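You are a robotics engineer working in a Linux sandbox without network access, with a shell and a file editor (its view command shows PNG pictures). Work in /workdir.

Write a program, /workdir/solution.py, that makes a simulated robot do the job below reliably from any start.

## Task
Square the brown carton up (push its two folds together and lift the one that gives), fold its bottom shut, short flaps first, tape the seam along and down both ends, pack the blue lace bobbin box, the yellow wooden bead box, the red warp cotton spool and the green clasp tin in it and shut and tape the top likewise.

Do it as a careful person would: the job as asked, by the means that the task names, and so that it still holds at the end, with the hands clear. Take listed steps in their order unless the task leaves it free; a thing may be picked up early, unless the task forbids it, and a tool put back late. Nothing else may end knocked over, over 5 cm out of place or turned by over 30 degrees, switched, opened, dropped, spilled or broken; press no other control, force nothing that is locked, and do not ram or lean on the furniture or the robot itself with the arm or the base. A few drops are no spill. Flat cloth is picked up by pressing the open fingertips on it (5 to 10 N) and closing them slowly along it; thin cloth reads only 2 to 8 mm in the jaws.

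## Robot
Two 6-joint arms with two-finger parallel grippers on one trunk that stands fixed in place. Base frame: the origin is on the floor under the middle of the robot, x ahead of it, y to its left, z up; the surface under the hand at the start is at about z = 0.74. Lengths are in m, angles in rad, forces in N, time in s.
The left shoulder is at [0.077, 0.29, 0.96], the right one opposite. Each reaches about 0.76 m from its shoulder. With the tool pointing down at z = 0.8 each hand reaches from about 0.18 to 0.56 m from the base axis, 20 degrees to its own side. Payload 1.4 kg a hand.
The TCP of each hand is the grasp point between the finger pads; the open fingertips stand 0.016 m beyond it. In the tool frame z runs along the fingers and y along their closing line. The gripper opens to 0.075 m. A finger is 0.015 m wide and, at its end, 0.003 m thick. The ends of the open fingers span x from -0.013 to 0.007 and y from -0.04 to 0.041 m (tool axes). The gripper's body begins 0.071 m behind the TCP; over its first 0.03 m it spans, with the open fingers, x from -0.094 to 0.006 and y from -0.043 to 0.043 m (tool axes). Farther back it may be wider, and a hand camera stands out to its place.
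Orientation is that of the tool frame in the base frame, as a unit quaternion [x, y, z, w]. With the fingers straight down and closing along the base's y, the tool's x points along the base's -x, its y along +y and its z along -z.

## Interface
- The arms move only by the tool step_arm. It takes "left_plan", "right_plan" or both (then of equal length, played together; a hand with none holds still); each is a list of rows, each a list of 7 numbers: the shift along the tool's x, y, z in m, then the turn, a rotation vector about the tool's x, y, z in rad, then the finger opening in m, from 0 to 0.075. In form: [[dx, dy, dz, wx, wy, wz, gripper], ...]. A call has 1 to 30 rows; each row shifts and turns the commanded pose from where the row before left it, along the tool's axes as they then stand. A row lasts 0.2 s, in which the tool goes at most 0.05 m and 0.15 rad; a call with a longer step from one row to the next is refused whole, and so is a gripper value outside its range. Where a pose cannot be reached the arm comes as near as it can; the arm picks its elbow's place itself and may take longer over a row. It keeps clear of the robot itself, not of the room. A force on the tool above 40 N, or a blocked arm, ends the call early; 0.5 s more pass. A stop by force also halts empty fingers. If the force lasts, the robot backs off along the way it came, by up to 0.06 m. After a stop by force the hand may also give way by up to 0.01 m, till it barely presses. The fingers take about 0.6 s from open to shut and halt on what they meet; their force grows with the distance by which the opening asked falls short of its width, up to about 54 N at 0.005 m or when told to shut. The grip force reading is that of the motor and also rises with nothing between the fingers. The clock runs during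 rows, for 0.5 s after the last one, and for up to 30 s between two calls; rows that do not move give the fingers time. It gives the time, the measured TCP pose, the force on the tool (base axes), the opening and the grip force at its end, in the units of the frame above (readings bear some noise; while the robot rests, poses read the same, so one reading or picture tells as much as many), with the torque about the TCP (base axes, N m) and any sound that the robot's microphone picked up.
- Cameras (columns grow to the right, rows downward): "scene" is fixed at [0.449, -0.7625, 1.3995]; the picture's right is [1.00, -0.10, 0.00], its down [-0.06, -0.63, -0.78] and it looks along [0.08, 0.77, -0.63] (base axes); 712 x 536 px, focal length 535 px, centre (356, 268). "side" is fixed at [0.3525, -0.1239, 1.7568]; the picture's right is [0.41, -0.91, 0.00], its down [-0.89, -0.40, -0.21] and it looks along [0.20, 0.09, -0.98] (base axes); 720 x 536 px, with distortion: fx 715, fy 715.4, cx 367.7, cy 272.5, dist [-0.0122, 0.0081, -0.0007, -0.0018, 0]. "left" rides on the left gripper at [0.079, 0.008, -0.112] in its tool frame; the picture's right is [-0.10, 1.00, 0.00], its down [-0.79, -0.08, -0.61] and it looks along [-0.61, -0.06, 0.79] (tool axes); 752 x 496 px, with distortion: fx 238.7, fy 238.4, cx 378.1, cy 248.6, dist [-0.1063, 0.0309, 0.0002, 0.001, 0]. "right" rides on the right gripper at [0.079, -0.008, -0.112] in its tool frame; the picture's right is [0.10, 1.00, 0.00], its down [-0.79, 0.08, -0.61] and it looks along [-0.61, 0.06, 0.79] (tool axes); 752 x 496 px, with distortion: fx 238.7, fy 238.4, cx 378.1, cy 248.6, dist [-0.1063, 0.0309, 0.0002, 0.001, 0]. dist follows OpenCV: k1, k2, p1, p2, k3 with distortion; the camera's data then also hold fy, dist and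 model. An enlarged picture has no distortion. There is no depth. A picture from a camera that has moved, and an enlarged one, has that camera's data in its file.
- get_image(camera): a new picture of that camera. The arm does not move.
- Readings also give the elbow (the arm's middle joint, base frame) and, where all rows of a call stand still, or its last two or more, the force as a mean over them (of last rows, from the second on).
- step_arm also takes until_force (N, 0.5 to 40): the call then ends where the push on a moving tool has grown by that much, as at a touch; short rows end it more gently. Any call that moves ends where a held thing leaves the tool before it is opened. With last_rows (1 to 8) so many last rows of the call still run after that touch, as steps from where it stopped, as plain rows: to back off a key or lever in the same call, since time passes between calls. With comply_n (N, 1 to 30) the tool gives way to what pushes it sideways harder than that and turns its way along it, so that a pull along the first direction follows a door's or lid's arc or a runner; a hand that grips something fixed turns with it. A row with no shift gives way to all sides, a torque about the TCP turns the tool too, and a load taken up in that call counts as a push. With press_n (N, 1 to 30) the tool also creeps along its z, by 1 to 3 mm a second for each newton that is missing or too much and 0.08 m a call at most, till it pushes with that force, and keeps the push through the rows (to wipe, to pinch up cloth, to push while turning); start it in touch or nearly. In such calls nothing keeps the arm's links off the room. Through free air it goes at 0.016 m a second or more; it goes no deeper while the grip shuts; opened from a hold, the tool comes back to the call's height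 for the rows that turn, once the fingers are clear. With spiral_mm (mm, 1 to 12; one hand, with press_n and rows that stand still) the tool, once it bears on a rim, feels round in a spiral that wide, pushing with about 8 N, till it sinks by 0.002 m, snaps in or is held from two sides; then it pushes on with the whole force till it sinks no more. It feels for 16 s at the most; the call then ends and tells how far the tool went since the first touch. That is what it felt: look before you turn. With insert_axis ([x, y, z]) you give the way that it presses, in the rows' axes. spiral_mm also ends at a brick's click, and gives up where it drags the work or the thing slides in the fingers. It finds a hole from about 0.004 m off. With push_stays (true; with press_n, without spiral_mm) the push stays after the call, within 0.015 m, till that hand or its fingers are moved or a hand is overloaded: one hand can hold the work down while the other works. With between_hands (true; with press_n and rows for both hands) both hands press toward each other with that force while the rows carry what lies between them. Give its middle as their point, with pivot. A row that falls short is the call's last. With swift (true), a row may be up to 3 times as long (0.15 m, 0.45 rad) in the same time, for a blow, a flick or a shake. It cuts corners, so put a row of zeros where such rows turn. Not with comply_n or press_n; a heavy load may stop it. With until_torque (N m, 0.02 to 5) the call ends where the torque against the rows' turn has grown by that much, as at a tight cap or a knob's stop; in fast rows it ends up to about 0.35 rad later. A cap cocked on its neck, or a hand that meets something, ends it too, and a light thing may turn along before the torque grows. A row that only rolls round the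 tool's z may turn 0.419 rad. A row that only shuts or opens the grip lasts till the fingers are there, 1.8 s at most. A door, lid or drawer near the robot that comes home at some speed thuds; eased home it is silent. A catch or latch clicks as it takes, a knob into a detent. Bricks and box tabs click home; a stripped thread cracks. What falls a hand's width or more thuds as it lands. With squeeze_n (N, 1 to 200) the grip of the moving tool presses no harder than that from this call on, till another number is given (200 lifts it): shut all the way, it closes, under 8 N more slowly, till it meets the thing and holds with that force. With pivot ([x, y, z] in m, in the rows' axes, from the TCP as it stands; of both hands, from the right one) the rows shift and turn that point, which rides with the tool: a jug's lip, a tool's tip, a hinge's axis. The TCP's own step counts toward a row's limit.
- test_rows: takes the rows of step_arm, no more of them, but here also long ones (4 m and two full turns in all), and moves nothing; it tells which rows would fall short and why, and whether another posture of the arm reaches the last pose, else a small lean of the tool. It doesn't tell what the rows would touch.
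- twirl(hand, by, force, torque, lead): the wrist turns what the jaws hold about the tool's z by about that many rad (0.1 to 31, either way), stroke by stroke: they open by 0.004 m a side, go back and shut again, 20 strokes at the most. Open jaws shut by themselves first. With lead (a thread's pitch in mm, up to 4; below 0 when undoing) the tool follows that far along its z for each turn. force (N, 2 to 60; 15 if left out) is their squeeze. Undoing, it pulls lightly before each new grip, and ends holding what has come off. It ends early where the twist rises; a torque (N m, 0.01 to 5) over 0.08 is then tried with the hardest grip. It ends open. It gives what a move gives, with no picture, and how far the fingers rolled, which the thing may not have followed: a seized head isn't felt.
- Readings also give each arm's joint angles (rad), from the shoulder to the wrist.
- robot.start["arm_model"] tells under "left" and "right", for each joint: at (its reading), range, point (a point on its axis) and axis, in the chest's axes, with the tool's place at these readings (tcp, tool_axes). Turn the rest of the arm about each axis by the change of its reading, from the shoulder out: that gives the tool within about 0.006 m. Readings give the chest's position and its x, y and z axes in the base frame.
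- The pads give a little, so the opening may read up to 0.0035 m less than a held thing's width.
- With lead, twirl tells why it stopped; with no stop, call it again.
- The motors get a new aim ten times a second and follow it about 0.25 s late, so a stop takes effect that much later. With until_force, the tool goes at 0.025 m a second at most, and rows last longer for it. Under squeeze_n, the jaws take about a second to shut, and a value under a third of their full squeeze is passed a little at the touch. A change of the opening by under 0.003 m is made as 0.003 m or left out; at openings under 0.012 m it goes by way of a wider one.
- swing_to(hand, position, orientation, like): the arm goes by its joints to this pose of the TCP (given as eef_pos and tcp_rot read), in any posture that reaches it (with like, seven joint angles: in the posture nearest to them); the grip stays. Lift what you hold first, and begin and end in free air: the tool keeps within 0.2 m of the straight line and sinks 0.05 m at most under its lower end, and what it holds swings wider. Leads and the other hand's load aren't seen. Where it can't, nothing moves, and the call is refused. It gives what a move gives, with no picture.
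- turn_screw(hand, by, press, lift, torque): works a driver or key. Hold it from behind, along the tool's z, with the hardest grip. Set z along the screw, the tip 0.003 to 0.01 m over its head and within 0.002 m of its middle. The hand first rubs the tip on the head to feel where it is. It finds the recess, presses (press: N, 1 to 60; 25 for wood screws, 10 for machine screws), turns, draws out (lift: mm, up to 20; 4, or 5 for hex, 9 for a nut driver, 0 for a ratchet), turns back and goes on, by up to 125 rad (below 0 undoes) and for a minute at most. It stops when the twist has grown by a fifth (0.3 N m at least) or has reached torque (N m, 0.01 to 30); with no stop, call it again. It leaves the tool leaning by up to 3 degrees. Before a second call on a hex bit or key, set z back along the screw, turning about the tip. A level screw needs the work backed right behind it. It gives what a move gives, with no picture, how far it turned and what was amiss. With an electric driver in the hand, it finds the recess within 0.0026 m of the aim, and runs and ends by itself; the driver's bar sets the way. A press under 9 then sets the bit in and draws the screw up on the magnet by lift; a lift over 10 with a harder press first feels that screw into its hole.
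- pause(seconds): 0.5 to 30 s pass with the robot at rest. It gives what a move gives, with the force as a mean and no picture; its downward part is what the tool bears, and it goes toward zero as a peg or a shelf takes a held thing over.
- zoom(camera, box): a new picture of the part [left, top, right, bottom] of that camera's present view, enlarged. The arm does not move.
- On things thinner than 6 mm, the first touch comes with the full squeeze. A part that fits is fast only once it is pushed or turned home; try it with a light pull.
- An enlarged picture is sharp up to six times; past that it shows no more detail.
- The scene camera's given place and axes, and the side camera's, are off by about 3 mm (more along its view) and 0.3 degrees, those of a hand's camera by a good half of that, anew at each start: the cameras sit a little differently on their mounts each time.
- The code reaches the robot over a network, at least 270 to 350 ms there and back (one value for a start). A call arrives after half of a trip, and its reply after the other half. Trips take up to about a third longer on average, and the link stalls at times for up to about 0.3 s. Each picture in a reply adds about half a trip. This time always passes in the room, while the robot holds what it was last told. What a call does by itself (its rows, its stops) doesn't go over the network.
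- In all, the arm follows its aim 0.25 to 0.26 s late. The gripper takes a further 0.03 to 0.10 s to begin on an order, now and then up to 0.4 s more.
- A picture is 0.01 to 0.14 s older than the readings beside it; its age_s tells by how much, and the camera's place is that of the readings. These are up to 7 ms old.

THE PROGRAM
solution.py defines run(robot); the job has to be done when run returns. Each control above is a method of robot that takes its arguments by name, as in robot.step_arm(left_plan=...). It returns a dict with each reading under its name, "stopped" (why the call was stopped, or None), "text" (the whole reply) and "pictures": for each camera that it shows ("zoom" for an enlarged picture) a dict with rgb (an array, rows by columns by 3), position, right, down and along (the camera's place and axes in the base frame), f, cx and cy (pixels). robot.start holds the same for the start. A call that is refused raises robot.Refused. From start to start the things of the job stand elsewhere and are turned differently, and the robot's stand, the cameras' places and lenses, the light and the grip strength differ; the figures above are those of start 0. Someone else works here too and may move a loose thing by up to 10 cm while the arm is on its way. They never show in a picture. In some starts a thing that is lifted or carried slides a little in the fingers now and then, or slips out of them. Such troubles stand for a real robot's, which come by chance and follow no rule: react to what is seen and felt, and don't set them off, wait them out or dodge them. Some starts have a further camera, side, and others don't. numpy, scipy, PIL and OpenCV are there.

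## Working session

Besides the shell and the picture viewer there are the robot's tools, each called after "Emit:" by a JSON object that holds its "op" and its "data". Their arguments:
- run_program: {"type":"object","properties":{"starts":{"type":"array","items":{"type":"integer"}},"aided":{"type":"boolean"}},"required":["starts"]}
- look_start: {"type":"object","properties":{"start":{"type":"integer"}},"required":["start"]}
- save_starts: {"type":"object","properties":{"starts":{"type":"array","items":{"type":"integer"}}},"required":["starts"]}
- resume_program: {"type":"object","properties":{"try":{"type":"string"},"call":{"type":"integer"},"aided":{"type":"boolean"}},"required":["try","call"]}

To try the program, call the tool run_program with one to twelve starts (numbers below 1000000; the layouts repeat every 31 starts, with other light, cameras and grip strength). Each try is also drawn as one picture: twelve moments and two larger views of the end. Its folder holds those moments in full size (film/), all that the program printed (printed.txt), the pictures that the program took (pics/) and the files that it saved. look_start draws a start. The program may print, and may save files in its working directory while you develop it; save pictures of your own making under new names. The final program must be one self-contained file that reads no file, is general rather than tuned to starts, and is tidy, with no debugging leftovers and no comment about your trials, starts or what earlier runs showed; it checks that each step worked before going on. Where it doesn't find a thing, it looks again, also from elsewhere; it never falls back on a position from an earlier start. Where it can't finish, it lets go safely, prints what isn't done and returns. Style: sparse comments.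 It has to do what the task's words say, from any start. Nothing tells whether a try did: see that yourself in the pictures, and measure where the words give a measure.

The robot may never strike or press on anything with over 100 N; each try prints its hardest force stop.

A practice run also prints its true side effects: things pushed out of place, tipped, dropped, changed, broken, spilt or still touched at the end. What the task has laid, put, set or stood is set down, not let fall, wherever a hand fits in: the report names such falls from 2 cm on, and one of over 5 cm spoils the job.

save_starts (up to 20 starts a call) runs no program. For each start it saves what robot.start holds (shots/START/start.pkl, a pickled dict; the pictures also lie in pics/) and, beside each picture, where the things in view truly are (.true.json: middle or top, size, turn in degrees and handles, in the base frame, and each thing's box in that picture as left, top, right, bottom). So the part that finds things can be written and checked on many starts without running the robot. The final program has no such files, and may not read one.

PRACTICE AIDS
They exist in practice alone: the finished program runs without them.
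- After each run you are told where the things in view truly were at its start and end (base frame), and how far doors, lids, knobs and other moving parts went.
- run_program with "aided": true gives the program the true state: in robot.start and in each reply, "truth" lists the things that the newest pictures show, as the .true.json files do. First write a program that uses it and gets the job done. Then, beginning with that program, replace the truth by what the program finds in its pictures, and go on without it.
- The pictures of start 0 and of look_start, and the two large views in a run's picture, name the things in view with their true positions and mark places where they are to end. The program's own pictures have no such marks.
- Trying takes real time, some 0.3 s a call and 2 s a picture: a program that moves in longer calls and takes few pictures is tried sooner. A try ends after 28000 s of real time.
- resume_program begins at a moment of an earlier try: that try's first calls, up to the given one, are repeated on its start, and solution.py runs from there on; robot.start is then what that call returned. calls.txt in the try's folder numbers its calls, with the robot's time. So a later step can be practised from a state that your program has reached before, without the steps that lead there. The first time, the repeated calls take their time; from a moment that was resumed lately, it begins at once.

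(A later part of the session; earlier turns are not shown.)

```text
truly, parts that move: brown carton left bottom flap turns from 90 (shut) to 0 (open) degrees: 0 at the start, 0 to 158.6 on the way, 89.7 at the end; brown carton front bottom flap turns from 90 (shut) to 0 (open) degrees: 0 at the start, 0 to 90.5 on the way, 90 at the end; brown carton left wall turns from 90 (shut) to 0 (open) degrees: 2 at the start, 2 to 135 on the way, 89.5 at the end; brown carton left top flap turns from 90 (shut) to 0 (open) degrees: 0 at the start, -88.5 to 141.1 on the way, 90 at the end; brown carton back bottom flap turns from 90 (shut) to 0 (open) degrees: 0 at the start, -30 to 90.4 on the way, 90 at the end; brown carton front top flap turns from 90 (shut) to 0 (open) degrees: 0 at the start, -1.8 to 90.3 on the way, 90.3 at the end; brown carton back wall turns from 90 (shut) to 0 (open) degrees: 178 at the start, 45 to 178 on the way, 90.5 at the end; brown carton right bottom flap turns from 90 (shut) to 0 (open) degrees: -0 at the start, -0 to 160.3 on the way, 89.7 at the end
Setback: the green clasp tin slipped from the fingers
Setback: the tape does not cover the seam and both ends
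Setback: the tape does not cover the seam and both ends

start 10: the program ran to its end; ended at 339 s after 199 calls; force stops 0; side effects: none; picture: runs/071_start10/film.png
truly, at the start (base frame, m): brown carton middle [0.409, -0.129, 0.741], turned -75.0 degrees; blue lace bobbin box middle [0.423, 0.158, 0.754], turned -23.0 degrees; brown carton inside top [0.366, -0.14, 0.813], turned -75.0 degrees; yellow wooden bead box middle [0.478, 0.045, 0.758], turned 31.0 degrees; red warp cotton spool middle [0.62, 0.122, 0.761], turned -64.0 degrees; green clasp tin middle [0.659, 0.024, 0.757], turned -102.0 degrees; brown carton front bottom flap middle [0.327, -0.151, 0.741], turned to 0.0 degrees (shut 90.0, open 0.0); brown carton back bottom flap middle [0.363, -0.286, 0.75], turned to 0.0 degrees (shut 90.0, open 0.0); brown carton left bottom flap middle [0.322, -0.121, 0.747], turned to 0.0 degrees (shut 90.0, open 0.0); brown carton back wall middle [0.445, -0.264, 0.75], turned to 178.0 degrees (shut 90.0, open 0.0); brown carton left wall middle [0.402, -0.1, 0.747], turned to 2.0 degrees (shut 90.0, open 0.0); brown carton right bottom flap middle [0.374, -0.314, 0.744], turned to -0.0 degrees (shut 90.0, open 0.0); brown carton right wall middle [0.453, -0.293, 0.744], turned to 2.0 degrees (shut 90.0, open 0.0); brown carton front top flap middle [0.492, -0.107, 0.741], turned to 0.0 degrees (shut 90.0, open 0.0); brown carton left top flap middle [0.481, -0.079, 0.747], turned to 0.0 degrees (shut 90.0, open 0.0); brown carton back top flap middle [0.528, -0.242, 0.75], turned to 0.0 degrees (shut 90.0, open 0.0)
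truly, at the end (base frame, m): brown carton middle [0.409, -0.129, 0.741], turned -75.0 degrees; blue lace bobbin box middle [0.423, 0.158, 0.754], turned -23.0 degrees; brown carton inside top [0.366, -0.14, 0.813], turned -75.0 degrees; yellow wooden bead box middle [0.478, 0.045, 0.758], turned 31.0 degrees; red warp cotton spool middle [0.62, 0.122, 0.761], turned -64.0 degrees; green clasp tin middle [0.659, 0.024, 0.757], turned -102.0 degrees; brown carton back bottom flap middle [0.363, -0.286, 0.75], turned to 0.0 degrees (shut 90.0, open 0.0); brown carton right bottom flap middle [0.374, -0.314, 0.744], turned to -0.0 degrees (shut 90.0, open 0.0); brown carton back wall middle [0.445, -0.264, 0.75], turned to 178.0 degrees (shut 90.0, open 0.0); brown carton front bottom flap middle [0.327, -0.151, 0.741], turned to 0.0 degrees (shut 90.0, open 0.0); brown carton right wall middle [0.453, -0.293, 0.744], turned to 2.0 degrees (shut 90.0, open 0.0); brown carton left bottom flap middle [0.322, -0.121, 0.747], turned to 0.0 degrees (shut 90.0, open 0.0); brown carton left wall middle [0.402, -0.1, 0.747], turned to 2.0 degrees (shut 90.0, open 0.0); brown carton back top flap middle [0.528, -0.242, 0.75], turned to 0.0 degrees (shut 90.0, open 0.0); brown carton right top flap middle [0.532, -0.272, 0.744], turned to -0.0 degrees (shut 90.0, open 0.0); door lever middle [0.139, 0.472, 1.021], turned to -0.0 degrees (shut 0.0, open 40.0)
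truly, parts that move: brown carton front bottom flap turns from 90 (shut) to 0 (open) degrees: 0 at the start, 0 to 0 on the way, 0 at the end; brown carton back bottom flap turns from 90 (shut) to 0 (open) degrees: 0 at the start, 0 to 0 on the way, 0 at the end; brown carton left bottom flap turns from 90 (shut) to 0 (open) degrees: 0 at the start, 0 to 0 on the way, 0 at the end; brown carton back wall turns from 90 (shut) to 0 (open) degrees: 178 at the start, 178 to 178 on the way, 178 at the end; brown carton left wall turns from 90 (shut) to 0 (open) degrees: 2 at the start, 2 to 2 on the way, 2 at the end; brown carton right bottom flap turns from 90 (shut) to 0 (open) degrees: -0 at the start, -0 to -0 on the way, -0 at the end; brown carton right wall turns from 90 (shut) to 0 (open) degrees: 2 at the start, 2 to 2 on the way, 2 at the end; brown carton front top flap turns from 90 (shut) to 0 (open) degrees: 0 at the start, 0 to 0 on the way, 0 at the end
Setback: the yellow wooden bead box does not stay in one place
Setback: the yellow wooden bead box does not stay in one place
Setback: the yellow wooden bead box does not stay in one place
Setback: the yellow wooden bead box does not stay in one place
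Not done (the yellow wooden bead box does not stay in one place): make room; square the carton up; stand it bottom up; fold the bottom shut; tape the bottom; change ends; turn the carton over; open the top; pack the blue lace bobbin box; pack the yellow wooden bead box; pack the red warp cotton spool; pack the green clasp tin; fold the top shut; tape the top; put the tape gun back

start 11: the program ran to its end; ended at 1047 s after 566 calls; force stops 0; side effects: none; picture: runs/071_start11/film.png
truly, at the start (base frame, m): brown carton middle [0.347, -0.067, 0.741], turned -62.0 degrees; blue lace bobbin box middle [0.335, 0.132, 0.754], turned 88.0 degrees; brown carton inside top [0.308, -0.089, 0.813], turned -62.0 degrees; yellow wooden bead box middle [0.514, 0.153, 0.758], turned -101.0 degrees; red warp cotton spool middle [0.409, 0.252, 0.761], turned -138.0 degrees; green clasp tin middle [0.43, 0.094, 0.757], turned -116.0 degrees; brown carton left wall middle [0.333, -0.041, 0.747], turned to 2.0 degrees (shut 90.0, open 0.0); brown carton left bottom flap middle [0.261, -0.08, 0.747], turned to 0.0 degrees (shut 90.0, open 0.0); brown carton front bottom flap middle [0.272, -0.108, 0.741], turned to 0.0 degrees (shut 90.0, open 0.0); brown carton left top flap middle [0.405, -0.002, 0.747], turned to 0.0 degrees (shut 90.0, open 0.0); brown carton front top flap middle [0.423, -0.027, 0.741], turned to 0.0 degrees (shut 90.0, open 0.0); brown carton back wall middle [0.413, -0.191, 0.75], turned to 178.0 degrees (shut 90.0, open 0.0); brown carton back bottom flap middle [0.338, -0.231, 0.75], turned to 0.0 degrees (shut 90.0, open 0.0); brown carton right wall middle [0.428, -0.217, 0.744], turned to 2.0 degrees (shut 90.0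, open 0.0); brown carton right bottom flap middle [0.355, -0.256, 0.744], turned to -0.0 degrees (shut 90.0, open 0.0); brown carton back top flap middle [0.489, -0.15, 0.75], turned to 0.0 degrees (shut 90.0, open 0.0)
truly, at the end (base frame, m): brown carton middle [0.473, -0.101, 0.791], turned -48.0 degrees; brown carton inside top [0.419, -0.149, 0.747], turned -48.0 degrees; red tape gun middle [0.525, -0.487, 0.769], turned -8.0 degrees; brown carton left top flap middle [0.376, -0.1, 0.838], turned to 90.0 degrees (shut 90.0, open 0.0); brown carton left wall middle [0.352, -0.073, 0.791], turned to 89.7 degrees (shut 90.0, open 0.0); brown carton front top flap middle [0.446, -0.125, 0.841], turned to 90.3 degrees (shut 90.0, open 0.0); brown carton back top flap middle [0.393, -0.173, 0.841], turned to 90.2 degrees (shut 90.0, open 0.0); brown carton right wall middle [0.487, -0.225, 0.791], turned to 89.7 degrees (shut 90.0, open 0.0); brown carton right top flap middle [0.463, -0.199, 0.838], turned to 90.0 degrees (shut 90.0, open 0.0); brown carton back wall middle [0.366, -0.197, 0.791], turned to 90.3 degrees (shut 90.0, open 0.0); brown carton back bottom flap middle [0.393, -0.173, 0.741], turned to 90.0 degrees (shut 90.0, open 0.0); carton leaflet middle [0.723, -0.141, 0.873], turned -96.0 degrees
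truly, parts that move: brown carton left wall turns from 90 (shut) to 0 (open) degrees: 2 at the start, 2 to 135 on the way, 89.7 at the end; brown carton left bottom flap turns from 90 (shut) to 0 (open) degrees: 0 at the start, -0.1 to 158.8 on the way, 89.7 at the end; brown carton front bottom flap turns from 90 (shut) to 0 (open) degrees: 0 at the start, -1.3 to 90.5 on the way, 90 at the end; brown carton left top flap turns from 90 (shut) to 0 (open) degrees: 0 at the start, -90.7 to 141.3 on the way, 90 at the end; brown carton front top flap turns from 90 (shut) to 0 (open) degrees: 0 at the start, -2.3 to 90.3 on the way, 90.3 at the end; brown carton back wall turns from 90 (shut) to 0 (open) degrees: 178 at the start, 45 to 178 on the way, 90.3 at the end; brown carton back bottom flap turns from 90 (shut) to 0 (open) degrees: 0 at the start, -29.2 to 90.4 on the way, 90 at the end; brown carton right wall turns from 90 (shut) to 0 (open) degrees: 2 at the start, 2 to 135 on the way, 89.7 at the end
Setback: the gun slipped from the fingers

start 12: the program ran to its end; ended at 1027 s after 575 calls; force stops 0; side effects: none; picture: runs/071_start12/film.png
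truly, at the start (base frame, m): blue lace bobbin box middle [0.635, 0.043, 0.754], turned -128.0 degrees; brown carton inside top [0.422, -0.126, 0.813], turned -104.0 degrees; yellow wooden bead box middle [0.52, 0.067, 0.758], turned 40.0 degrees; red warp cotton spool middle [0.631, 0.24, 0.761], turned 159.0 degrees; green clasp tin middle [0.492, 0.278, 0.757], turned 159.0 degrees; brown carton left bottom flap middle [0.393, -0.088, 0.747], turned to 0.0 degrees (shut 90.0, open 0.0); brown carton front bottom flap middle [0.382, -0.116, 0.741], turned to 0.0 degrees (shut 90.0, open 0.0); brown carton back bottom flap middle [0.348, -0.252, 0.75], turned to 0.0 degrees (shut 90.0, open 0.0); brown carton right bottom flap middle [0.344, -0.282, 0.744], turned to -0.0 degrees (shut 90.0, open 0.0); brown carton left wall middle [0.472, -0.108, 0.747], turned to 2.0 degrees (shut 90.0, open 0.0); brown carton back wall middle [0.431, -0.273, 0.75], turned to 178.0 degrees (shut 90.0, open 0.0); brown carton right wall middle [0.423, -0.302, 0.744], turned to 2.0 degrees (shut 90.0, open 0.0); brown carton left top flap middle [0.552, -0.128, 0.747], turned to 0.0 degrees (shut 90.0, open 0.0); brown carton front top flap middle [0.548, -0.158, 0.741], turned to 0.0 degrees (shut 90.0, open 0.0); brown carton back top flap middle [0.513, -0.294, 0.75], turned to 0.0 degrees (shut 90.0, open 0.0); door lever middle [0.189, 0.522, 1.021], turned to -0.0 degrees (shut 0.0, open 40.0)
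truly, at the end (base frame, m): brown carton middle [0.479, -0.107, 0.791], turned -48.0 degrees; red tape gun middle [0.551, -0.532, 0.769], turned -11.0 degrees; brown carton left top flap middle [0.381, -0.107, 0.838], turned to 90.0 degrees (shut 90.0, open 0.0); brown carton left wall middle [0.358, -0.08, 0.791], turned to 89.7 degrees (shut 90.0, open 0.0); brown carton front top flap middle [0.452, -0.131, 0.841], turned to 90.3 degrees (shut 90.0, open 0.0); brown carton back top flap middle [0.399, -0.18, 0.841], turned to 90.2 degrees (shut 90.0, open 0.0); brown carton right wall middle [0.494, -0.231, 0.791], turned to 89.7 degrees (shut 90.0, open 0.0); brown carton right top flap middle [0.47, -0.205, 0.838], turned to 90.0 degrees (shut 90.0, open 0.0); brown carton back wall middle [0.373, -0.204, 0.791], turned to 90.3 degrees (shut 90.0, open 0.0); brown carton back bottom flap middle [0.399, -0.18, 0.741], turned to 90.0 degrees (shut 90.0, open 0.0)
truly, parts that move: brown carton left bottom flap turns from 90 (shut) to 0 (open) degrees: 0 at the start, 0 to 158.1 on the way, 89.7 at the end; brown carton front bottom flap turns from 90 (shut) to 0 (open) degrees: 0 at the start, 0 to 90.5 on the way, 90 at the end; brown carton back bottom flap turns from 90 (shut) to 0 (open) degrees: 0 at the start, -30.1 to 90.5 on the way, 90 at the end; brown carton right bottom flap turns from 90 (shut) to 0 (open) degrees: -0 at the start, -0 to 159.8 on the way, 89.7 at the end; brown carton left wall turns from 90 (shut) to 0 (open) degrees: 2 at the start, 2 to 135 on the way, 89.7 at the end; brown carton back wall turns from 90 (shut) to 0 (open) degrees: 178 at the start, 45 to 178 on the way, 90.3 at the end; brown carton right wall turns from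 90 (shut) to 0 (open) degrees: 2 at the start, 2 to 135 on the way, 89.7 at the end; brown carton left top flap turns from 90 (shut) to 0 (open) degrees: 0 at the start, -89.3 to 141.3 on the way, 90 at the end

start 13: the program ran to its end; ended at 1072 s after 576 calls; force stops 0; side effects: none; picture: runs/071_start13/film.png
truly, at the start (base frame, m): blue lace bobbin box middle [0.739, 0.235, 0.754], turned -136.0 degrees; brown carton inside top [0.44, -0.012, 0.813], turned -96.0 degrees; yellow wooden bead box middle [0.546, 0.38, 0.758], turned 141.0 degrees; red warp cotton spool middle [0.361, 0.244, 0.761], turned 152.0 degrees; green clasp tin middle [0.569, 0.167, 0.757], turned -127.0 degrees; brown carton front bottom flap middle [0.399, -0.008, 0.741], turned to 0.0 degrees (shut 90.0, open 0.0); brown carton back bottom flap middle [0.385, -0.147, 0.75], turned to 0.0 degrees (shut 90.0, open 0.0); brown carton left bottom flap middle [0.406, 0.022, 0.747], turned to 0.0 degrees (shut 90.0, open 0.0); brown carton right bottom flap middle [0.386, -0.177, 0.744], turned to -0.0 degrees (shut 90.0, open 0.0); brown carton back wall middle [0.47, -0.155, 0.75], turned to 178.0 degrees (shut 90.0, open 0.0); brown carton left wall middle [0.487, 0.014, 0.747], turned to 2.0 degrees (shut 90.0, open 0.0); brown carton right wall middle [0.468, -0.185, 0.744], turned to 2.0 degrees (shut 90.0, open 0.0); brown carton left top flap middle [0.569, 0.006, 0.747], turned to 0.0 degrees (shut 90.0, open 0.0); brown carton front top flap middle [0.569, -0.024, 0.741], turned to 0.0 degrees (shut 90.0, open 0.0); brown carton back top flap middle [0.556, -0.164, 0.75], turned to 0.0 degrees (shut 90.0, open 0.0); brown carton right top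 flap middle [0.549, -0.193, 0.744], turned to -0.0 degrees (shut 90.0, open 0.0)
truly, at the end (base frame, m): brown carton middle [0.48, -0.104, 0.791], turned -49.0 degrees; red tape gun middle [0.528, -0.421, 0.769], turned -7.0 degrees; brown carton left top flap middle [0.383, -0.102, 0.838], turned to 90.0 degrees (shut 90.0, open 0.0); brown carton right wall middle [0.493, -0.228, 0.791], turned to 89.8 degrees (shut 90.0, open 0.0); brown carton left wall middle [0.359, -0.075, 0.791], turned to 89.8 degrees (shut 90.0, open 0.0); brown carton right top flap middle [0.47, -0.201, 0.838], turned to 90.0 degrees (shut 90.0, open 0.0); brown carton back wall middle [0.373, -0.199, 0.791], turned to 90.2 degrees (shut 90.0, open 0.0); brown carton front top flap middle [0.453, -0.128, 0.841], turned to 90.3 degrees (shut 90.0, open 0.0); brown carton back top flap middle [0.399, -0.176, 0.841], turned to 90.2 degrees (shut 90.0, open 0.0); brown carton back bottom flap middle [0.399, -0.176, 0.741], turned to 90.0 degrees (shut 90.0, open 0.0)
truly, parts that move: brown carton front bottom flap turns from 90 (shut) to 0 (open) degrees: 0 at the start, 0 to 90.5 on the way, 90 at the end; brown carton back bottom flap turns from 90 (shut) to 0 (open) degrees: 0 at the start, -30.2 to 90.4 on the way, 90 at the end; brown carton left bottom flap turns from 90 (shut) to 0 (open) degrees: 0 at the start, 0 to 158 on the way, 89.7 at the end; brown carton right bottom flap turns from 90 (shut) to 0 (open) degrees: -0 at the start, -0 to 158.6 on the way, 89.7 at the end; brown carton back wall turns from 90 (shut) to 0 (open) degrees: 178 at the start, 45 to 178 on the way, 90.2 at the end; brown carton left wall turns from 90 (shut) to 0 (open) degrees: 2 at the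 start, 2 to 135 on the way, 89.8 at the end; brown carton right wall turns from 90 (shut) to 0 (open) degrees: 2 at the start, 2 to 135 on the way, 89.8 at the end; brown carton left top flap turns from 90 (shut) to 0 (open) degrees: 0 at the start, -88.4 to 141.2 on the way, 90 at the end
Setback: the fingers missed the blue lace bobbin box
Setback: the fingers missed the blue lace bobbin box

start 14: the program ran to its end; ended at 1034 s after 578 calls; force stops 0; side effects: none; picture: runs/071_start14/film.png
truly, at the start (base frame, m): brown carton middle [0.519, -0.077, 0.741], turned -91.0 degrees; blue lace bobbin box middle [0.426, 0.106, 0.754], turned 13.0 degrees; brown carton inside top [0.474, -0.077, 0.813], turned -91.0 degrees; yellow wooden bead box middle [0.544, 0.108, 0.758], turned -75.0 degrees; red warp cotton spool middle [0.702, 0.193, 0.761], turned -1.0 degrees; green clasp tin middle [0.417, 0.202, 0.757], turned 7.0 degrees; brown carton back bottom flap middle [0.432, -0.216, 0.75], turned to 0.0 degrees (shut 90.0, open 0.0); brown carton front bottom flap middle [0.433, -0.077, 0.741], turned to 0.0 degrees (shut 90.0, open 0.0); brown carton left bottom flap middle [0.437, -0.046, 0.747], turned to 0.0 degrees (shut 90.0, open 0.0); brown carton back wall middle [0.517, -0.217, 0.75], turned to 178.0 degrees (shut 90.0, open 0.0); brown carton left wall middle [0.519, -0.047, 0.747], turned to 2.0 degrees (shut 90.0, open 0.0); brown carton back top flap middle [0.603, -0.218, 0.75], turned to 0.0 degrees (shut 90.0, open 0.0); brown carton front top flap middle [0.604, -0.078, 0.741], turned to 0.0 degrees (shut 90.0, open 0.0); brown carton left top flap middle [0.601, -0.048, 0.747], turned to 0.0 degrees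 (shut 90.0, open 0.0); door lever middle [0.189, 0.572, 1.021], turned to -0.0 degrees (shut 0.0, open 40.0); red tape gun middle [0.614, -0.442, 0.769], turned -1.0 degrees
truly, at the end (base frame, m): brown carton middle [0.489, -0.1, 0.791], turned -51.0 degrees; green clasp tin middle [0.467, -0.19, 0.764], turned -56.0 degrees; red tape gun middle [0.617, -0.443, 0.769], turned 0.0 degrees; brown carton left top flap middle [0.392, -0.093, 0.838], turned to 90.0 degrees (shut 90.0, open 0.0); brown carton left wall middle [0.37, -0.065, 0.791], turned to 89.7 degrees (shut 90.0, open 0.0); brown carton right wall middle [0.497, -0.224, 0.791], turned to 89.7 degrees (shut 90.0, open 0.0); brown carton front top flap middle [0.462, -0.122, 0.841], turned to 90.3 degrees (shut 90.0, open 0.0); brown carton right top flap middle [0.475, -0.196, 0.838], turned to 90.0 degrees (shut 90.0, open 0.0); brown carton back top flap middle [0.406, -0.167, 0.841], turned to 90.2 degrees (shut 90.0, open 0.0); brown carton back wall middle [0.378, -0.19, 0.791], turned to 90.3 degrees (shut 90.0, open 0.0); brown carton front bottom flap middle [0.462, -0.122, 0.741], turned to 90.0 degrees (shut 90.0, open 0.0)
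truly, parts that move: brown carton back bottom flap turns from 90 (shut) to 0 (open) degrees: 0 at the start, -29.4 to 90.4 on the way, 90 at the end; brown carton front bottom flap turns from 90 (shut) to 0 (open) degrees: 0 at the start, 0 to 90.5 on the way, 90 at the end; brown carton left bottom flap turns from 90 (shut) to 0 (open) degrees: 0 at the start, 0 to 160.4 on the way, 89.7 at the end; brown carton back wall turns from 90 (shut) to 0 (open) degrees: 178 at the start, 45 to 178 on the way, 90.3 at the end; brown carton left wall turns from 90 (shut) to 0 (open) degrees: 2 at the start, 2 to 135 on the way, 89.7 at the end; brown carton back top flap turns from 90 (shut) to 0 (open) degrees: 0 at the start, 0 to 90.3 on the way, 90.2 at the end; brown carton front top flap turns from 90 (shut) to 0 (open) degrees: 0 at the start, -3.9 to 90.4 on the way, 90.3 at the end; brown carton left top flap turns from 90 (shut) to 0 (open) degrees: 0 at the start, -91.8 to 141.2 on the way, 90 at the end
Setback: an arm was stopped (stopped in row 7 (left hand): the held thing left the tool; the commanded pose is now the measured one)

start 15: the program ran to its end; ended at 961 s after 520 calls; force stops 0; side effects: none; picture: runs/071_start15/film.png
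truly, at the start (base frame, m): blue lace bobbin box middle [0.312, 0.173, 0.754], turned 81.0 degrees; brown carton inside top [0.427, -0.061, 0.813], turned -108.0 degrees; yellow wooden bead box middle [0.592, 0.195, 0.758], turned -84.0 degrees; red warp cotton spool middle [0.422, 0.131, 0.761], turned -64.0 degrees; green clasp tin middle [0.52, 0.215, 0.757], turned -103.0 degrees; brown carton back bottom flap middle [0.345, -0.182, 0.75], turned to 0.0 degrees (shut 90.0, open 0.0); brown carton right bottom flap middle [0.339, -0.212, 0.744], turned to -0.0 degrees (shut 90.0, open 0.0); brown carton front bottom flap middle [0.388, -0.049, 0.741], turned to 0.0 degrees (shut 90.0, open 0.0); brown carton left bottom flap middle [0.4, -0.021, 0.747], turned to 0.0 degrees (shut 90.0, open 0.0); brown carton back wall middle [0.426, -0.208, 0.75], turned to 178.0 degrees (shut 90.0, open 0.0); brown carton right wall middle [0.417, -0.237, 0.744], turned to 2.0 degrees (shut 90.0, open 0.0); brown carton left wall middle [0.478, -0.047, 0.747], turned to 2.0 degrees (shut 90.0, open 0.0); brown carton back top flap middle [0.507, -0.235, 0.75], turned to 0.0 degrees (shut 90.0, open 0.0); brown carton right top flap middle [0.495, -0.262, 0.744], turned to -0.0 degrees (shut 90.0, open 0.0); brown carton front top flap middle [0.55, -0.101, 0.741], turned to 0.0 degrees (shut 90.0, open 0.0); brown carton left top flap middle [0.556, -0.072, 0.747], turned to 0.0 degrees (shut 90.0, open 0.0)
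truly, at the end (base frame, m): brown carton middle [0.482, -0.105, 0.791], turned -49.0 degrees; red tape gun middle [0.468, -0.49, 0.769], turned 10.0 degrees; brown carton left top flap middle [0.385, -0.102, 0.838], turned to 90.0 degrees (shut 90.0, open 0.0); brown carton left wall middle [0.362, -0.075, 0.791], turned to 89.3 degrees (shut 90.0, open 0.0); brown carton front top flap middle [0.455, -0.129, 0.841], turned to 90.3 degrees (shut 90.0, open 0.0); brown carton back top flap middle [0.401, -0.177, 0.841], turned to 90.2 degrees (shut 90.0, open 0.0); brown carton right top flap middle [0.471, -0.203, 0.838], turned to 90.0 degrees (shut 90.0, open 0.0); brown carton back wall middle [0.374, -0.2, 0.791], turned to 90.7 degrees (shut 90.0, open 0.0); brown carton right wall middle [0.494, -0.23, 0.791], turned to 89.3 degrees (shut 90.0, open 0.0); brown carton back bottom flap middle [0.401, -0.177, 0.741], turned to 90.0 degrees (shut 90.0, open 0.0)
truly, parts that move: brown carton back bottom flap turns from 90 (shut) to 0 (open) degrees: 0 at the start, -29.2 to 90.4 on the way, 90 at the end; brown carton right bottom flap turns from 90 (shut) to 0 (open) degrees: -0 at the start, -0 to 160.6 on the way, 89.7 at the end; brown carton front bottom flap turns from 90 (shut) to 0 (open) degrees: 0 at the start, 0 to 90.5 on the way, 90 at the end; brown carton left bottom flap turns from 90 (shut) to 0 (open) degrees: 0 at the start, 0 to 159.2 on the way, 89.7 at the end; brown carton back wall turns from 90 (shut) to 0 (open) degrees: 178 at the start, 45 to 178 on the way, 90.7 at the end; brown carton right wall turns from 90 (shut) to 0 (open) degrees: 2 at the start, 2 to 135 on the way, 89.3 at the end; brown carton left wall turns from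 90 (shut) to 0 (open) degrees: 2 at the start, 2 to 135 on the way, 89.3 at the end; brown carton back top flap turns from 90 (shut) to 0 (open) degrees: 0 at the start, 0 to 90.3 on the way, 90.2 at the end
```

```bash
cd /workdir; ls runs | tail -13; for d in runs/071_*; do echo "--- $(basename $d)"; grep -E '!!|taped' $d/log.txt | cut -c1-150 | head -14; done
```

```text
070_start8
071_start1
071_start10
071_start11
071_start12
071_start13
071_start14
071_start15
071_start3
071_start4
071_start5
071_start6
071_start9
--- 071_start1
   taped [0.4197 0.4671 0.2448]
!!SETBACK shut a long flap stays up
   taped [0.4002 0.4346 0.24  ]
--- 071_start10
!!SETBACK clear_table the yellow wooden bead box does not stay in one place
!!SETBACK clear_table the yellow wooden bead box does not stay in one place
!!SETBACK clear_table the yellow wooden bead box does not stay in one place
!!SETBACK clear_table the yellow wooden bead box does not stay in one place
--- 071_start11
   !!MARGIN right 1.4 call 171 row 6 [-51.  58.  42.  87.  64.  72.]
!!SETBACK seal the gun slipped from the fingers
   !!MARGIN right 1.4 call 188 row 6 [-51.  58.  42.  87.  64.  70.]
   !!MARGIN right 1.1 call 210 row 29 [-51.  65.  37.  87.  65.  70.]
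   !!MARGIN right -0.3 call 215 row 3 [-54.  73.  33.  87.  66.  67.]
   taped [0.4156 0.4277 0.2257]
   !!MARGIN right 1.4 call 410 row 15 [10. 28. 70. 87. 98. 96.]
   !!MARGIN right 1.4 call 415 row 0 [11. 28. 70. 87. 98. 96.]
   !!MARGIN right 1.4 call 420 row 6 [11. 28. 70. 87. 98. 96.]
   !!MARGIN right 1.4 call 421 row 0 [11. 28. 70. 87. 98. 96.]
   !!MARGIN right 1.4 call 426 row 0 [11. 28. 70. 87. 98. 96.]
   !!MARGIN right -0.3 call 514 row 19 [-54.  73.  33.  87.  66.  67.]
   !!MARGIN right -2.4 call 516 row 1 [-51.  80.  26.  87.  66.  63.]
   !!MARGIN right -1.6 call 517 row 0 [-51.  80.  29.  85.  66.  64.]
--- 071_start12
   !!MARGIN right 1.4 call 124 row 7 [ 34.  62.  43.  87. 102. -49.]
   taped [0.39   0.5025 0.2862]
   taped [0.3665 0.4858 0.245 ]
--- 071_start13
   !!MARGIN right 1.4 call 141 row 6 [-48.  56.  45.  87.  65.  69.]
   taped [0.3931 0.4432 0.2741]
   !!MARGIN right 1.4 call 209 row 2 [-6. 60. 58. 87. 36.  8.]
   !!MARGIN right 1.4 call 211 row 7 [-11.  68.  56.  87.  43.   0.]
!!SETBACK pack the fingers missed the blue lace bobbin box
!!SETBACK pack the fingers missed the blue lace bobbin box
   !!MARGIN right 1.4 call 370 row 17 [ 19.  34.  62.  87.  68. -79.]
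   !!MARGIN right 1.4 call 375 row 0 [ 19.  34.  62.  87.  68. -79.]
   !!MARGIN right 1.4 call 380 row 6 [ 19.  34.  62.  87.  68. -79.]
   !!MARGIN right 1.4 call 381 row 0 [ 19.  34.  62.  87.  68. -79.]
   !!MARGIN right 1.4 call 386 row 0 [ 19.  34.  62.  87.  68. -79.]
   !!MARGIN right 0.8 call 411 row 3 [45. 62. 36. 75. 89. -3.]
   taped [0.3834 0.4654 0.2496]
--- 071_start14
!!SETBACK shut an arm was stopped (stopped in row 7 (left hand): the held thing left the tool; the commanded pose is now the measured one)
   taped [0.3667 0.4575 0.2332]
   taped [0.348  0.4337 0.2454]
--- 071_start15
   !!MARGIN right 1.4 call 69 row 6 [ 35.  61.  45.  87. 103. -52.]
   !!MARGIN right 1.4 call 71 row 4 [ 34.  59.  47.  87. 105. -53.]
   taped [0.4364 0.4164 0.2366]
   !!MARGIN right 0.9 call 276 row 3 [44. 63. 36. 75. 96. 36.]
   !!route right 2 0.001 [0.045 0.02 ]
   taped [0.4223 0.324  0.2253]
--- 071_start3
   !!MARGIN right -2.4 call 93 row 13 [ 36.  73.  26.  87. 103. -56.]
   !!MARGIN right -2.2 call 95 row 0 [ 36.  72.  27.  87. 104. -57.]
   !!MARGIN right 1.4 call 109 row 7 [ 29.  28.  60.  87.  81. -80.]
   !!MARGIN right 1.5 call 110 row 10 [ 28.  47.  41.  87.  81. -81.]
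   !!MARGIN right 1.5 call 111 row 0 [ 28.  47.  41.  87.  81. -81.]
   !!MARGIN right 0.3 call 166 row 7 [-48.  62.  35.  87.  65.  75.]
   !!MARGIN right 1.3 call 174 row 0 [-48.  56.  37.  84.  64.  75.]
   !!MARGIN right 1.4 call 187 row 28 [-48.  56.  44.  87.  64.  74.]
   taped [0.4422 0.4764 0.3144]
   !!MARGIN right 0.8 call 299 row 3 [43. 64. 36. 79. 93. 36.]
   !!MARGIN right 1.4 call 300 row 14 [ 21.  29.  60.  87.  85. -73.]
   !!MARGIN right 1.4 call 354 row 13 [ 24.  37.  56.  87.  77. -54.]
   !!MARGIN right 1.4 call 359 row 0 [ 19.  35.  59.  87.  73. -73.]
   !!MARGIN right 1.4 call 364 row 8 [ 19.  35.  59.  87.  73. -73.]
--- 071_start4
!!SETBACK shut an arm was stopped (stopped in row 7 (right hand): the held thing left the tool; the commanded pose is now the measured one)
   !!route right 2 -0.007 [-0.003  0.079]
   taped [0.4182 0.4685 0.2974]
   taped [0.4216 0.4418 0.3281]
--- 071_start5
   !!MARGIN right 1.4 call 24 row 2 [-32.  74.  37.  67.  77. -64.]
   !!MARGIN right 1.4 call 25 row 0 [-32.  74.  37.  67.  77. -64.]
   !!MARGIN right 0.6 call 26 row 1 [-32.  71.  36.  71.  77. -64.]
   !!MARGIN right -2.5 call 154 row 12 [ 35.  72.  25.  87. 103. -52.]
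   !!MARGIN right -2.2 call 156 row 0 [ 36.  72.  27.  87. 103. -51.]
   !!MARGIN right 1.4 call 241 row 5 [-49.  57.  44.  87.  66.  68.]
   !!MARGIN right 1.4 call 265 row 29 [-48.  60.  45.  87.  67.  68.]
   taped [0.3805 0.4438 0.2286]
   !!MARGIN right 0.3 call 377 row 3 [44. 65. 35. 76. 96. 33.]
   !!MARGIN right 1.2 call 378 row 0 [44. 59. 37. 75. 95. 33.]
   !!MARGIN right -0.3 call 464 row 3 [ 45.  64.  33.  83. 102.  66.]
   !!MARGIN right 1.0 call 465 row 0 [ 44.  57.  37.  81. 102.  66.]
   !!MARGIN right 1.4 call 470 row 0 [ 14.  27.  71.  87. 103.  98.]
   !!MARGIN right 1.4 call 475 row 6 [ 14.  27.  71.  87. 103.  98.]
--- 071_start6
   taped [0.4267 0.434  0.2585]
!!SETBACK pack the yellow wooden bead box is nowhere to be seen
!!SETBACK pack the yellow wooden bead box is nowhere to be seen
!!SETBACK pack the yellow wooden bead box is nowhere to be seen
!!SETBACK pack the yellow wooden bead box is nowhere to be seen
--- 071_start9
   !!MARGIN left 0.9 call 50 row 2 [26. 68. 36. 43. 91.  1.]
!!SETBACK clear_table the green clasp tin slipped from the fingers
   taped [0.4108 0.4619 0.3273]
   !!MARGIN right 1.4 call 525 row 5 [-51.  58.  43.  87.  65.  72.]
   taped [ 0.0024 -0.0018 -0.0003]
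!!SETBACK seal the tape does not cover the seam and both ends
   taped [-0.0005  0.0019  0.0082]
!!SETBACK seal the tape does not cover the seam and both ends
   taped [0.4056 0.3995 0.2848]
```

```bash
cd /workdir; grep -n -E 'STEP 1[345]' runs/071_start5/log.txt; awk '/STEP 13/,0' runs/071_start5/log.txt | cut -c1-190 | grep -v '^#.* l ' | head -90
```

```text
602:==== STEP 13 fold the top shut t 920.4
701:==== STEP 14 tape the top t 1066.8
==== STEP 13 fold the top shut t 920.4
#525 t925 r [280 -255 985] e[-4 -2 -1|-0 0 0] F[-1 0 -1] o75.0 
   carton [ 0.4294 -0.1838  0.0416] [  2.   0.   3.  -2.  -2. -49. -46.  87.  87.  95.  95.] 0.71
   TRUE  [ 0.4305 -0.1835  0.791 ] 2 bb=90 bt=-1 bw=93 fb=90 ft=0 lb=90 lt=-47 lw=87 rb=90 rt=-47 rw=87
#530 t931 r [448 -413 868] e[-4 -5 0|0 -0 0] F[-1 -0 1] o65.1 
   carton [ 0.4297 -0.1831  0.0412] [  2.   0.   3.  -2.  -2. -48. -47.  87.  87.  95.  95.] 0.63
#535 t937 r [442 -299 882] e[-1 -7 -1|-1 -1 0] F[5 -3 -0] o64.9 
#536 t939 r [449 -353 837] e[-1 -2 2|-0 -0 -0] F[0 1 2] o65.1 
#537 t944 r [447 -325 835] e[-1 -2 0|0 -0 0] F[-2 0 0] o65.1 
#538 t946 r [445 -344 888] e[-4 -3 -3|0 0 -0] F[-0 1 -2] o65.1 
#539 t950 r [442 -284 830] e[-1 4 3|2 -0 0] F[0 0 4] o65.1 
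#540 t952 r [443 -276 817] e[-0 3 1|2 -0 0] F[3 0 2] o42.1 
#541 t958 r [496 -212 818] e[-6 -3 2|1 1 -1] F[-6 -3 6] o30.6 
#542 t960 r [496 -238 903] e[-1 -2 -3|-0 -0 -0] F[-0 0 -2] o65.5 
#543 t964 r [290 -233 984] e[-1 -5 -2|-0 -0 0] F[1 -1 2] o75.0 
   carton [ 0.4296 -0.1473  0.6798] [39. -0.  3. -2. -2. 90. 90. 87. 87. 95. 95.] 0.76
   TRUE  [ 0.429 -0.149  0.791] 39 bb=90 bt=-1 bw=93 fb=90 ft=0 lb=90 lt=85 lw=87 rb=90 rt=84 rw=87
   gone 0.98 7.0
   gone 0.08 2.1
#548 t972 r [331 -209 907] e[-2 -3 -3|-0 -0 0] F[-0 0 1] o0.0 
   carton [ 0.4302 -0.1477  0.6785] [39. -0.  3. -1. -3. 90. 89. 87. 87. 95. 95.] 0.74
#553 t979 r [371 -165 840] e[-23 -3 -6|0 5 1] F[-6 -2 3] o0.0 
#554 t981 r [376 -172 840] e[-10 -2 -3|0 2 1] F[-1 -1 -1] o0.0 
#555 t985 r [375 -173 838] e[-11 -3 -5|-0 2 1] F[-7 -1 1] o0.0 
   long tips [array([ 0.0235,  0.0176, -0.0004]), array([-0.0503,  0.0184, -0.0202])]
#557 t990 r [358 -188 915] e[1 -2 -3|-1 -0 -0] F[3 0 -1] o0.0 
#558 t994 r [291 -230 984] e[1 -1 -2|0 -0 0] F[-0 1 -2] o75.0 
   carton [ 0.4626 -0.1149  0.5632] [32. -0.  1. 51. 46. 90. 89. 87. 87. 95. 95.] 0.8
   carton [ 0.4618 -0.1158  0.5607] [32. -0.  2.  2. 47. 90. 89. 87. 87. 95. 95.] 0.65
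   carton [ 0.4639 -0.1144  0.564 ] [32. -0.  1. 51.  0. 90. 88. 87. 87. 95. 95.] 0.86
   carton [ 0.4632 -0.1152  0.5583] [32. -0.  2.  3.  2. 90. 88. 87. 87. 95. 95.] 0.71
   TRUE  [ 0.464 -0.115  0.791] 32 bb=90 bt=1 bw=91 fb=90 ft=51 lb=90 lt=88 lw=89 rb=90 rt=86 rw=89
!!SETBACK shut a long flap stays up
#566 t1002 r [291 -233 982] e[-1 -3 -2|-0 0 -0] F[1 0 1] o75.0 
#567 t1003 r [258 -255 1046] e[-0 -2 -3|-0 -0 -0] F[-1 1 -1] o75.0 
#569 t1006 r [325 -203 987] e[-3 -1 1|0 0 0] F[0 -1 2] o75.0 
   carton [ 0.4645 -0.1139  0.5632] [32.  0.  1. 51.  1. 90. 88. 87. 87. 95. 95.] 0.86
   TRUE  [ 0.464 -0.115  0.791] 32 bb=90 bt=1 bw=91 fb=90 ft=51 lb=90 lt=88 lw=89 rb=90 rt=86 rw=89
#574 t1010 r [325 -202 986] e[-3 -1 -0|0 0 0] F[-2 -1 -1] o75.0 
   carton [ 0.4649 -0.1132  0.5634] [32.  0.  2. 50.  1. 90. 88. 87. 87. 95. 95.] 0.86
   TRUE  [ 0.464 -0.115  0.791] 32 bb=90 bt=1 bw=91 fb=90 ft=51 lb=90 lt=88 lw=89 rb=90 rt=86 rw=89
   stance left [ 33.  85. 179.] -0.37
   stance right [  33.   42. -108.] -0.15
#579 t1017 r [533 -244 826] e[-0 6 2|0 -0 0] F[-5 1 2] o0.0 
   carton [ 0.4644 -0.1149  0.5643] [32.  0.  1. 53.  1. 90. 88. 87. 87. 95. 95.] 0.78
#584 t1022 r [511 -214 823] e[16 -15 -7|-5 -4 -1] F[5 -9 1] o0.0 
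#585 t1025 r [491 -239 829] e[13 -14 -8|-4 -4 0] F[-1 -3 -1] o0.0 
#586 t1026 r [491 -238 823] e[14 -13 -5|-4 -5 0] F[4 -4 2] o0.0 
#587 t1028 r [519 -266 825] e[-1 2 1|0 -0 -0] F[-5 2 0] o0.0 
#588 t1032 r [291 -227 985] e[-0 0 -1|0 -0 0] F[0 -1 2] o74.7 
   carton [ 0.436  -0.1387  0.6166] [35.  0.  1. 51.  0. 90. 88. 87. 87. 95. 95.] 0.83
   TRUE  [ 0.435 -0.14   0.791] 35 bb=90 bt=1 bw=91 fb=90 ft=50 lb=90 lt=88 lw=89 rb=90 rt=86 rw=89
#593 t1040 r [335 -190 911] e[-1 0 1|-1 0 0] F[-0 2 1] o0.0 
   carton [ 0.4366 -0.139   0.6155] [35.  0.  2. 52. -0. 90. 87. 87. 87. 95. 95.] 0.82
#598 t1047 r [398 -145 858] e[-1 6 11|3 -0 1] F[-2 -3 9] o0.0 
#599 t1048 r [397 -149 858] e[6 10 15|5 -2 1] F[3 3 5] o0.0 
#600 t1052 r [397 -150 857] e[6 9 15|4 -3 1] F[-1 2 6] o0.0 
   long tips [array([ 0.0214,  0.0221, -0.    ]), array([-0.0283,  0.0178,  0.0003])]
#602 t1058 r [362 -173 919] e[1 -1 1|0 0 -0] F[3 1 0] o0.0 
#603 t1063 r [299 -222 985] e[1 1 -1|0 -0 -0] F[0 -0 -1] o74.3 
   carton [ 0.435  -0.1392  0.6199] [36.  0.  1. 52. 52. 90. 85. 87. 87. 95. 95.] 0.79
   carton [ 0.4349 -0.1393  0.6195] [35.  0.  1.  0. 52. 90. 87. 87. 87. 95. 95.] 0.68
   carton [ 0.4349 -0.1391  0.6196] [36.  0.  1. 53.  7. 90. 85. 87. 87. 95. 95.] 0.73
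   carton [ 0.4347 -0.1391  0.6189] [35.  0.  1.  1.  8. 90. 87. 87. 87. 95. 95.] 0.62
   TRUE  [ 0.435 -0.14   0.791] 35 bb=90 bt=53 bw=91 fb=90 ft=53 lb=90 lt=88 lw=89 rb=90 rt=88 rw=89
#608 t1067 r [299 -222 985] e[1 1 -1|0 -0 -0] F[1 -1 -1] o74.3 
== MARK s13 call 608
==== STEP 14 tape the top t 1066.8
#609 t1068 r [298 -222 986] e[1 1 -0|0 -0 -0] F[1 -1 -2] o74.3 
   carton [ 0.435  -0.1391  0.6197] [36.  0.  1. 52. 52. 90. 85. 87. 87. 95. 95.] 0.8
   TRUE  [ 0.435 -0.14   0.791] 35 bb=90 bt=53 bw=91 fb=90 ft=53 lb=90 lt=88 lw=89 rb=90 rt=88 rw=89
#614 t1075 r [406 -607 832] e[-1 -1 2|-0 0 0] F[-4 6 -0] o50.4 
   spot gun [ 0.4334 -0.5276  1.0326] [ 0.434  -0.5205  1.0458] 0.67 108 ([0.434, -0.52, 0.769], 58.0, 0)
#616 t1077 r [414 -584 793] e[-3 -0 -0|-0 0 0] F[2 -4 -2] o50.4 
#617 t1079 r [425 -572 765] e[-2 -1 2|-0 0 0] F[-2 1 3] o50.4 
#618 t1081 r [426 -572 764] e[-1 -1 2|-0 -0 -0] F[-3 3 3] o21.9 
   !!MARGIN right 1.4 call 619 row 5 [-48.  56.  46.  87.  66.  68.]
#619 t1083 r [427 -584 900] e[-2 -8 -11|-2 2 0] F[2 -1 -5] o21.9 
   carton [ 0.4355 -0.1393  0.6183] [35.  0.  1. 52. 52. 90. 85. 87. 87. 95. 95.] 0.73
#627 t1098 r [534 -316 1000] e[-7 0 -9|1 4 -1] F[-0 -1 -1] o21.9 
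#628 t1103 r [525 -253 976] e[19 -27 -2|-10 -7 -3] F[2 -4 -3] o21.9 
   roller [   1. -109.  -58.] lean -1 side 0 yaw -0
#629 t1106 r [528 -249 1020] e[21 -25 -3|-10 -7 -3] F[4 -6 -6] o21.9 ['heard: snap, rip, rip']
#630 t1111 r [453 -153 1052] e[6 -2 10|0 -3 0] F[-2 -1 0] o21.9 
   roller [  1. -26.  14.] lean 11 side 1 yaw -0
#634 t1124 r [323 23 1031] e[11 -25 11|7 6 -0] F[-1 -6 -5] o21.9 ['right hand out of reach, approached as far as the arm can: row 27 (row 27: the arm would meet the other arm; s', 'heard: ri
#634 t1124 r [323 23 1031] e[39 -59 62|22 16 -0] F[-1 -6 -5] o21.9 ['right hand out of reach, approached as far as the arm can: row 27 (row 27: the arm would meet the other arm; s', 'heard: 
!!SETBACK seal row 1 steps farther than a row can; nothing moved
#638 t1131 r [362 -91 1118] e[67 -107 17|20 15 1] F[2 2 -2] o21.9 
#639 t1137 r [491 -573 913] e[51 17 -55|-3 -3 17] F[1 -1 -3] o21.9 ['right hand out of reach, approached as far as the arm can: row 24 (row 24: joint 4 at its end (1 is at the sho', 'heard: 
```

```bash
cd /workdir; awk '/STEP 1 /,0' runs/071_start10/log.txt | cut -c1-190 | head -40; echo ......; grep -E 'find|spots|all ' runs/071_start6/log.txt | cut -c1-200 | head -50
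```

```text
==== STEP 1 make room t 41.5
#21 t46 r [414 -547 838] e[2 1 1|0 -0 -0] F[-1 -0 1] o50.0 
   spot gun [ 0.4737 -0.4961  0.4855] [ 0.4746 -0.498   0.4849] 0.57 73 ([0.481, -0.499, 0.769], 27.0, 0)
#23 t48 r [414 -549 799] e[1 1 2|0 -0 -0] F[1 1 2] o50.0 
#24 t50 r [413 -549 762] e[-0 2 1|0 -0 -0] F[-3 1 2] o50.0 
#25 t52 r [413 -549 762] e[0 2 1|0 -0 -0] F[1 -0 2] o22.0 
#26 t54 r [404 -606 790] e[1 -1 -0|-0 0 -0] F[0 0 -4] o21.6 
#27 t56 r [404 -606 785] e[1 -1 11|-0 0 -0] F[1 0 14] o21.6 
#28 t57 r [402 -609 778] e[-1 -3 17|-1 1 -0] F[-2 1 26] o21.6 
#29 t59 r [402 -606 764] e[-1 0 3|-1 0 -0] F[-0 1 3] o49.7 
#30 t60 r [403 -605 836] e[-0 1 -1|-0 1 -0] F[-1 1 -1] o49.7 
   spot gun [ 0.43   -0.53    1.0123] [ 0.4307 -0.5395  1.0132] 0.61 79 ([0.438, -0.54, 0.769], 58.0, 0)
   plan left yellow wooden bead box [ 6.  0. -0.  1.] [0.0722 0.0175] 0.01
   plan right yellow wooden bead box [52. -4. -7. 60.] [0.0667 0.0081] 5.3
#32 t70 r [351 -256 970] e[-2 1 -2|-0 1 0] F[3 1 1] o49.7 
   plan left yellow wooden bead box [ 6.  0. -0.  1.] [0.0722 0.0175] 0.01
#33 t76 l [461 40 841] e[0 -1 1|-0 -0 0] F[-7 3 -0] o72.0 
   spot yellow wooden bead box [0.4674 0.0307 2.1329] [0.467  0.0297 2.1101] 0.36 30 ([0.478, 0.045, 0.758], 31.0, 0)
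#35 t79 l [346 111 989] e[0 0 -2|0 0 -0] F[2 -2 1] o72.0 
   spots [(array([0.46, 0.04]), np.float64(0.51))]
   find yellow wooden bead box [0.4559 0.0519 2.1056] 0.46 50
   plan left yellow wooden bead box [ 3. -0. -0.  0.] [0.0688 0.0177] 0.0
#40 t88 l [454 56 842] e[1 -2 1|-0 -0 0] F[-6 5 -1] o69.1 
   spot yellow wooden bead box [0.4559 0.0519 2.1056] [0.4528 0.0507 2.0973] 0.32 26 ([0.478, 0.045, 0.758], 31.0, 0)
#42 t90 l [332 129 988] e[-0 0 -3|0 0 -0] F[2 -2 2] o69.1 
   spots [(array([0.46, 0.04]), np.float64(0.49))]
   find yellow wooden bead box [0.4556 0.052  2.0996] 0.47 53
   plan left yellow wooden bead box [ 2. -0.  0. -1.] [0.0742 0.0186] 0.0
#47 t98 l [454 57 842] e[1 -1 1|-0 -1 0] F[-1 1 -0] o74.2 
   spot yellow wooden bead box [0.4556 0.052  2.0996] [0.4524 0.0503 2.0931] 0.32 27 ([0.478, 0.045, 0.758], 31.0, 0)
#49 t101 l [331 130 991] e[-1 0 -0|0 0 0] F[2 -0 2] o74.2 
   spots [(array([0.46, 0.04]), np.float64(0.49))]
   find yellow wooden bead box [0.4556 0.0523 2.092 ] 0.49 55
   plan left yellow wooden bead box [ 2.  0.  0. -0.] [0.0688 0.0182] 0.0
#54 t108 l [453 58 842] e[1 -0 2|-0 -1 0] F[-4 3 -1] o69.1 
   spot yellow wooden bead box [0.4556 0.0523 2.092 ] [0.4525 0.0501 2.0962] 0.33 27 ([0.478, 0.045, 0.758], 31.0, 0)
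#56 t111 l [332 130 990] e[1 0 -1|0 0 -0] F[2 -1 2] o69.1 
   spots [(array([0.46, 0.04]), np.float64(0.48))]
   find yellow wooden bead box [0.4554 0.0519 2.0975] 0.49 56
   plan left yellow wooden bead box [ 2. -0.  0. -1.] [0.0742 0.0186] 0.0
......
==== STEP 0 find the things t 0.0
   spots [(array([ 0.445, -0.125]), np.float64(0.88)), (array([ 0.27, -0.68]), np.float64(0.44)), (array([ 0.165, -0.37 ]), np.float64(0.37))]
   spots [(array([ 0.44 , -0.115]), np.float64(0.88)), (array([ 0.27, -0.68]), np.float64(0.4)), (array([ 0.29 , -0.735]), np.float64(0.39))]
   find carton [ 0.4435 -0.1179 -0.002 ] 0.73 2113
   spots [(array([ 0.46 , -0.435]), np.float64(0.97)), (array([ 0.3  , -0.505]), np.float64(0.61)), (array([0.625, 0.05 ]), np.float64(0.26))]
   find gun [ 0.4629 -0.4335  0.1839] 0.86 593
   spots [(array([0.37 , 0.215]), np.float64(0.25))]
   find blue lace bobbin box [0.3722 0.2177 1.4008] 0.86 456
   spots [(array([0.615, 0.23 ]), np.float64(0.43))]
   find yellow wooden bead box [0.6162 0.2455 2.1326] 0.48 113
   spots [(array([ 0.42 , -0.465]), np.float64(0.6)), (array([ 0.34 , -0.485]), np.float64(0.58)), (array([0.59 , 0.095]), np.float64(0.57))]
   find red warp cotton spool [ 0.4204 -0.4555  1.8685] 0.32 60
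   find red warp cotton spool [ 0.3408 -0.4928  0.3005] 0.29 27
   find red warp cotton spool [0.5822 0.094  1.2492] 0.75 194
   spots [(array([0.455, 0.11 ]), np.float64(0.35))]
   find green clasp tin [0.465  0.1164 1.9126] 0.63 310
   all [-0.0044  0.0042 -0.0045  0.0273 -0.0105  0.0296  0.0036  0.006   0.0001  0.0018 -0.0009 -0.0033] [ 0.0021  0.0034  0.0011 -0.0281 -0.0009 -0.0524 -0.0059  0.003   0.0007 -0.0034  0.001   0.002
== MARK s0 call 20
== MARK s1 call 45
== MARK s2 call 84
== MARK s3 call 107
== MARK s4 call 144
== MARK s5 call 191
== MARK s6 call 191
== MARK s7 call 232
== MARK s8 call 264
== MARK s9 call 309
   spots [(array([0.62, 0.23]), np.float64(0.44))]
   find yellow wooden bead box [0.6299 0.2258 2.1522] 0.37 38
   spots [(array([0.615, 0.23 ]), np.float64(0.44))]
   find yellow wooden bead box [0.6298 0.2266 2.2091] 0.37 37
   spots [(array([0.615, 0.23 ]), np.float64(0.42))]
   find yellow wooden bead box [0.6298 0.2265 2.2222] 0.35 26
   spots [(array([0.62, 0.23]), np.float64(0.45))]
   find yellow wooden bead box [0.6309 0.2367 2.5242] 0.37 40
   spots [(array([0.62, 0.23]), np.float64(0.43))]
   find yellow wooden bead box [0.6304 0.2258 2.2158] 0.38 36
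   spots [(array([0.62 , 0.235]), np.float64(0.42))]
   find yellow wooden bead box [0.617  0.2467 2.1317] 0.37 28
   spots [(array([0.62, 0.23]), np.float64(0.45))]
   find yellow wooden bead box [0.6301 0.2329 2.6054] 0.37 39
   spots [(array([0.62, 0.23]), np.float64(0.44))]
   find yellow wooden bead box [0.6318 0.2371 2.5321] 0.35 34
   spots [(array([0.615, 0.23 ]), np.float64(0.42))]
   find yellow wooden bead box [0.6297 0.2264 2.2206] 0.35 26
   spots [(array([0.62, 0.23]), np.float64(0.45))]
   find yellow wooden bead box [0.6304 0.2363 2.5317] 0.36 38
   spots [(array([0.62, 0.23]), np.float64(0.44))]
   find yellow wooden bead box [0.6302 0.2261 2.2132] 0.38 37
   spots [(array([0.615, 0.23 ]), np.float64(0.42))]
```

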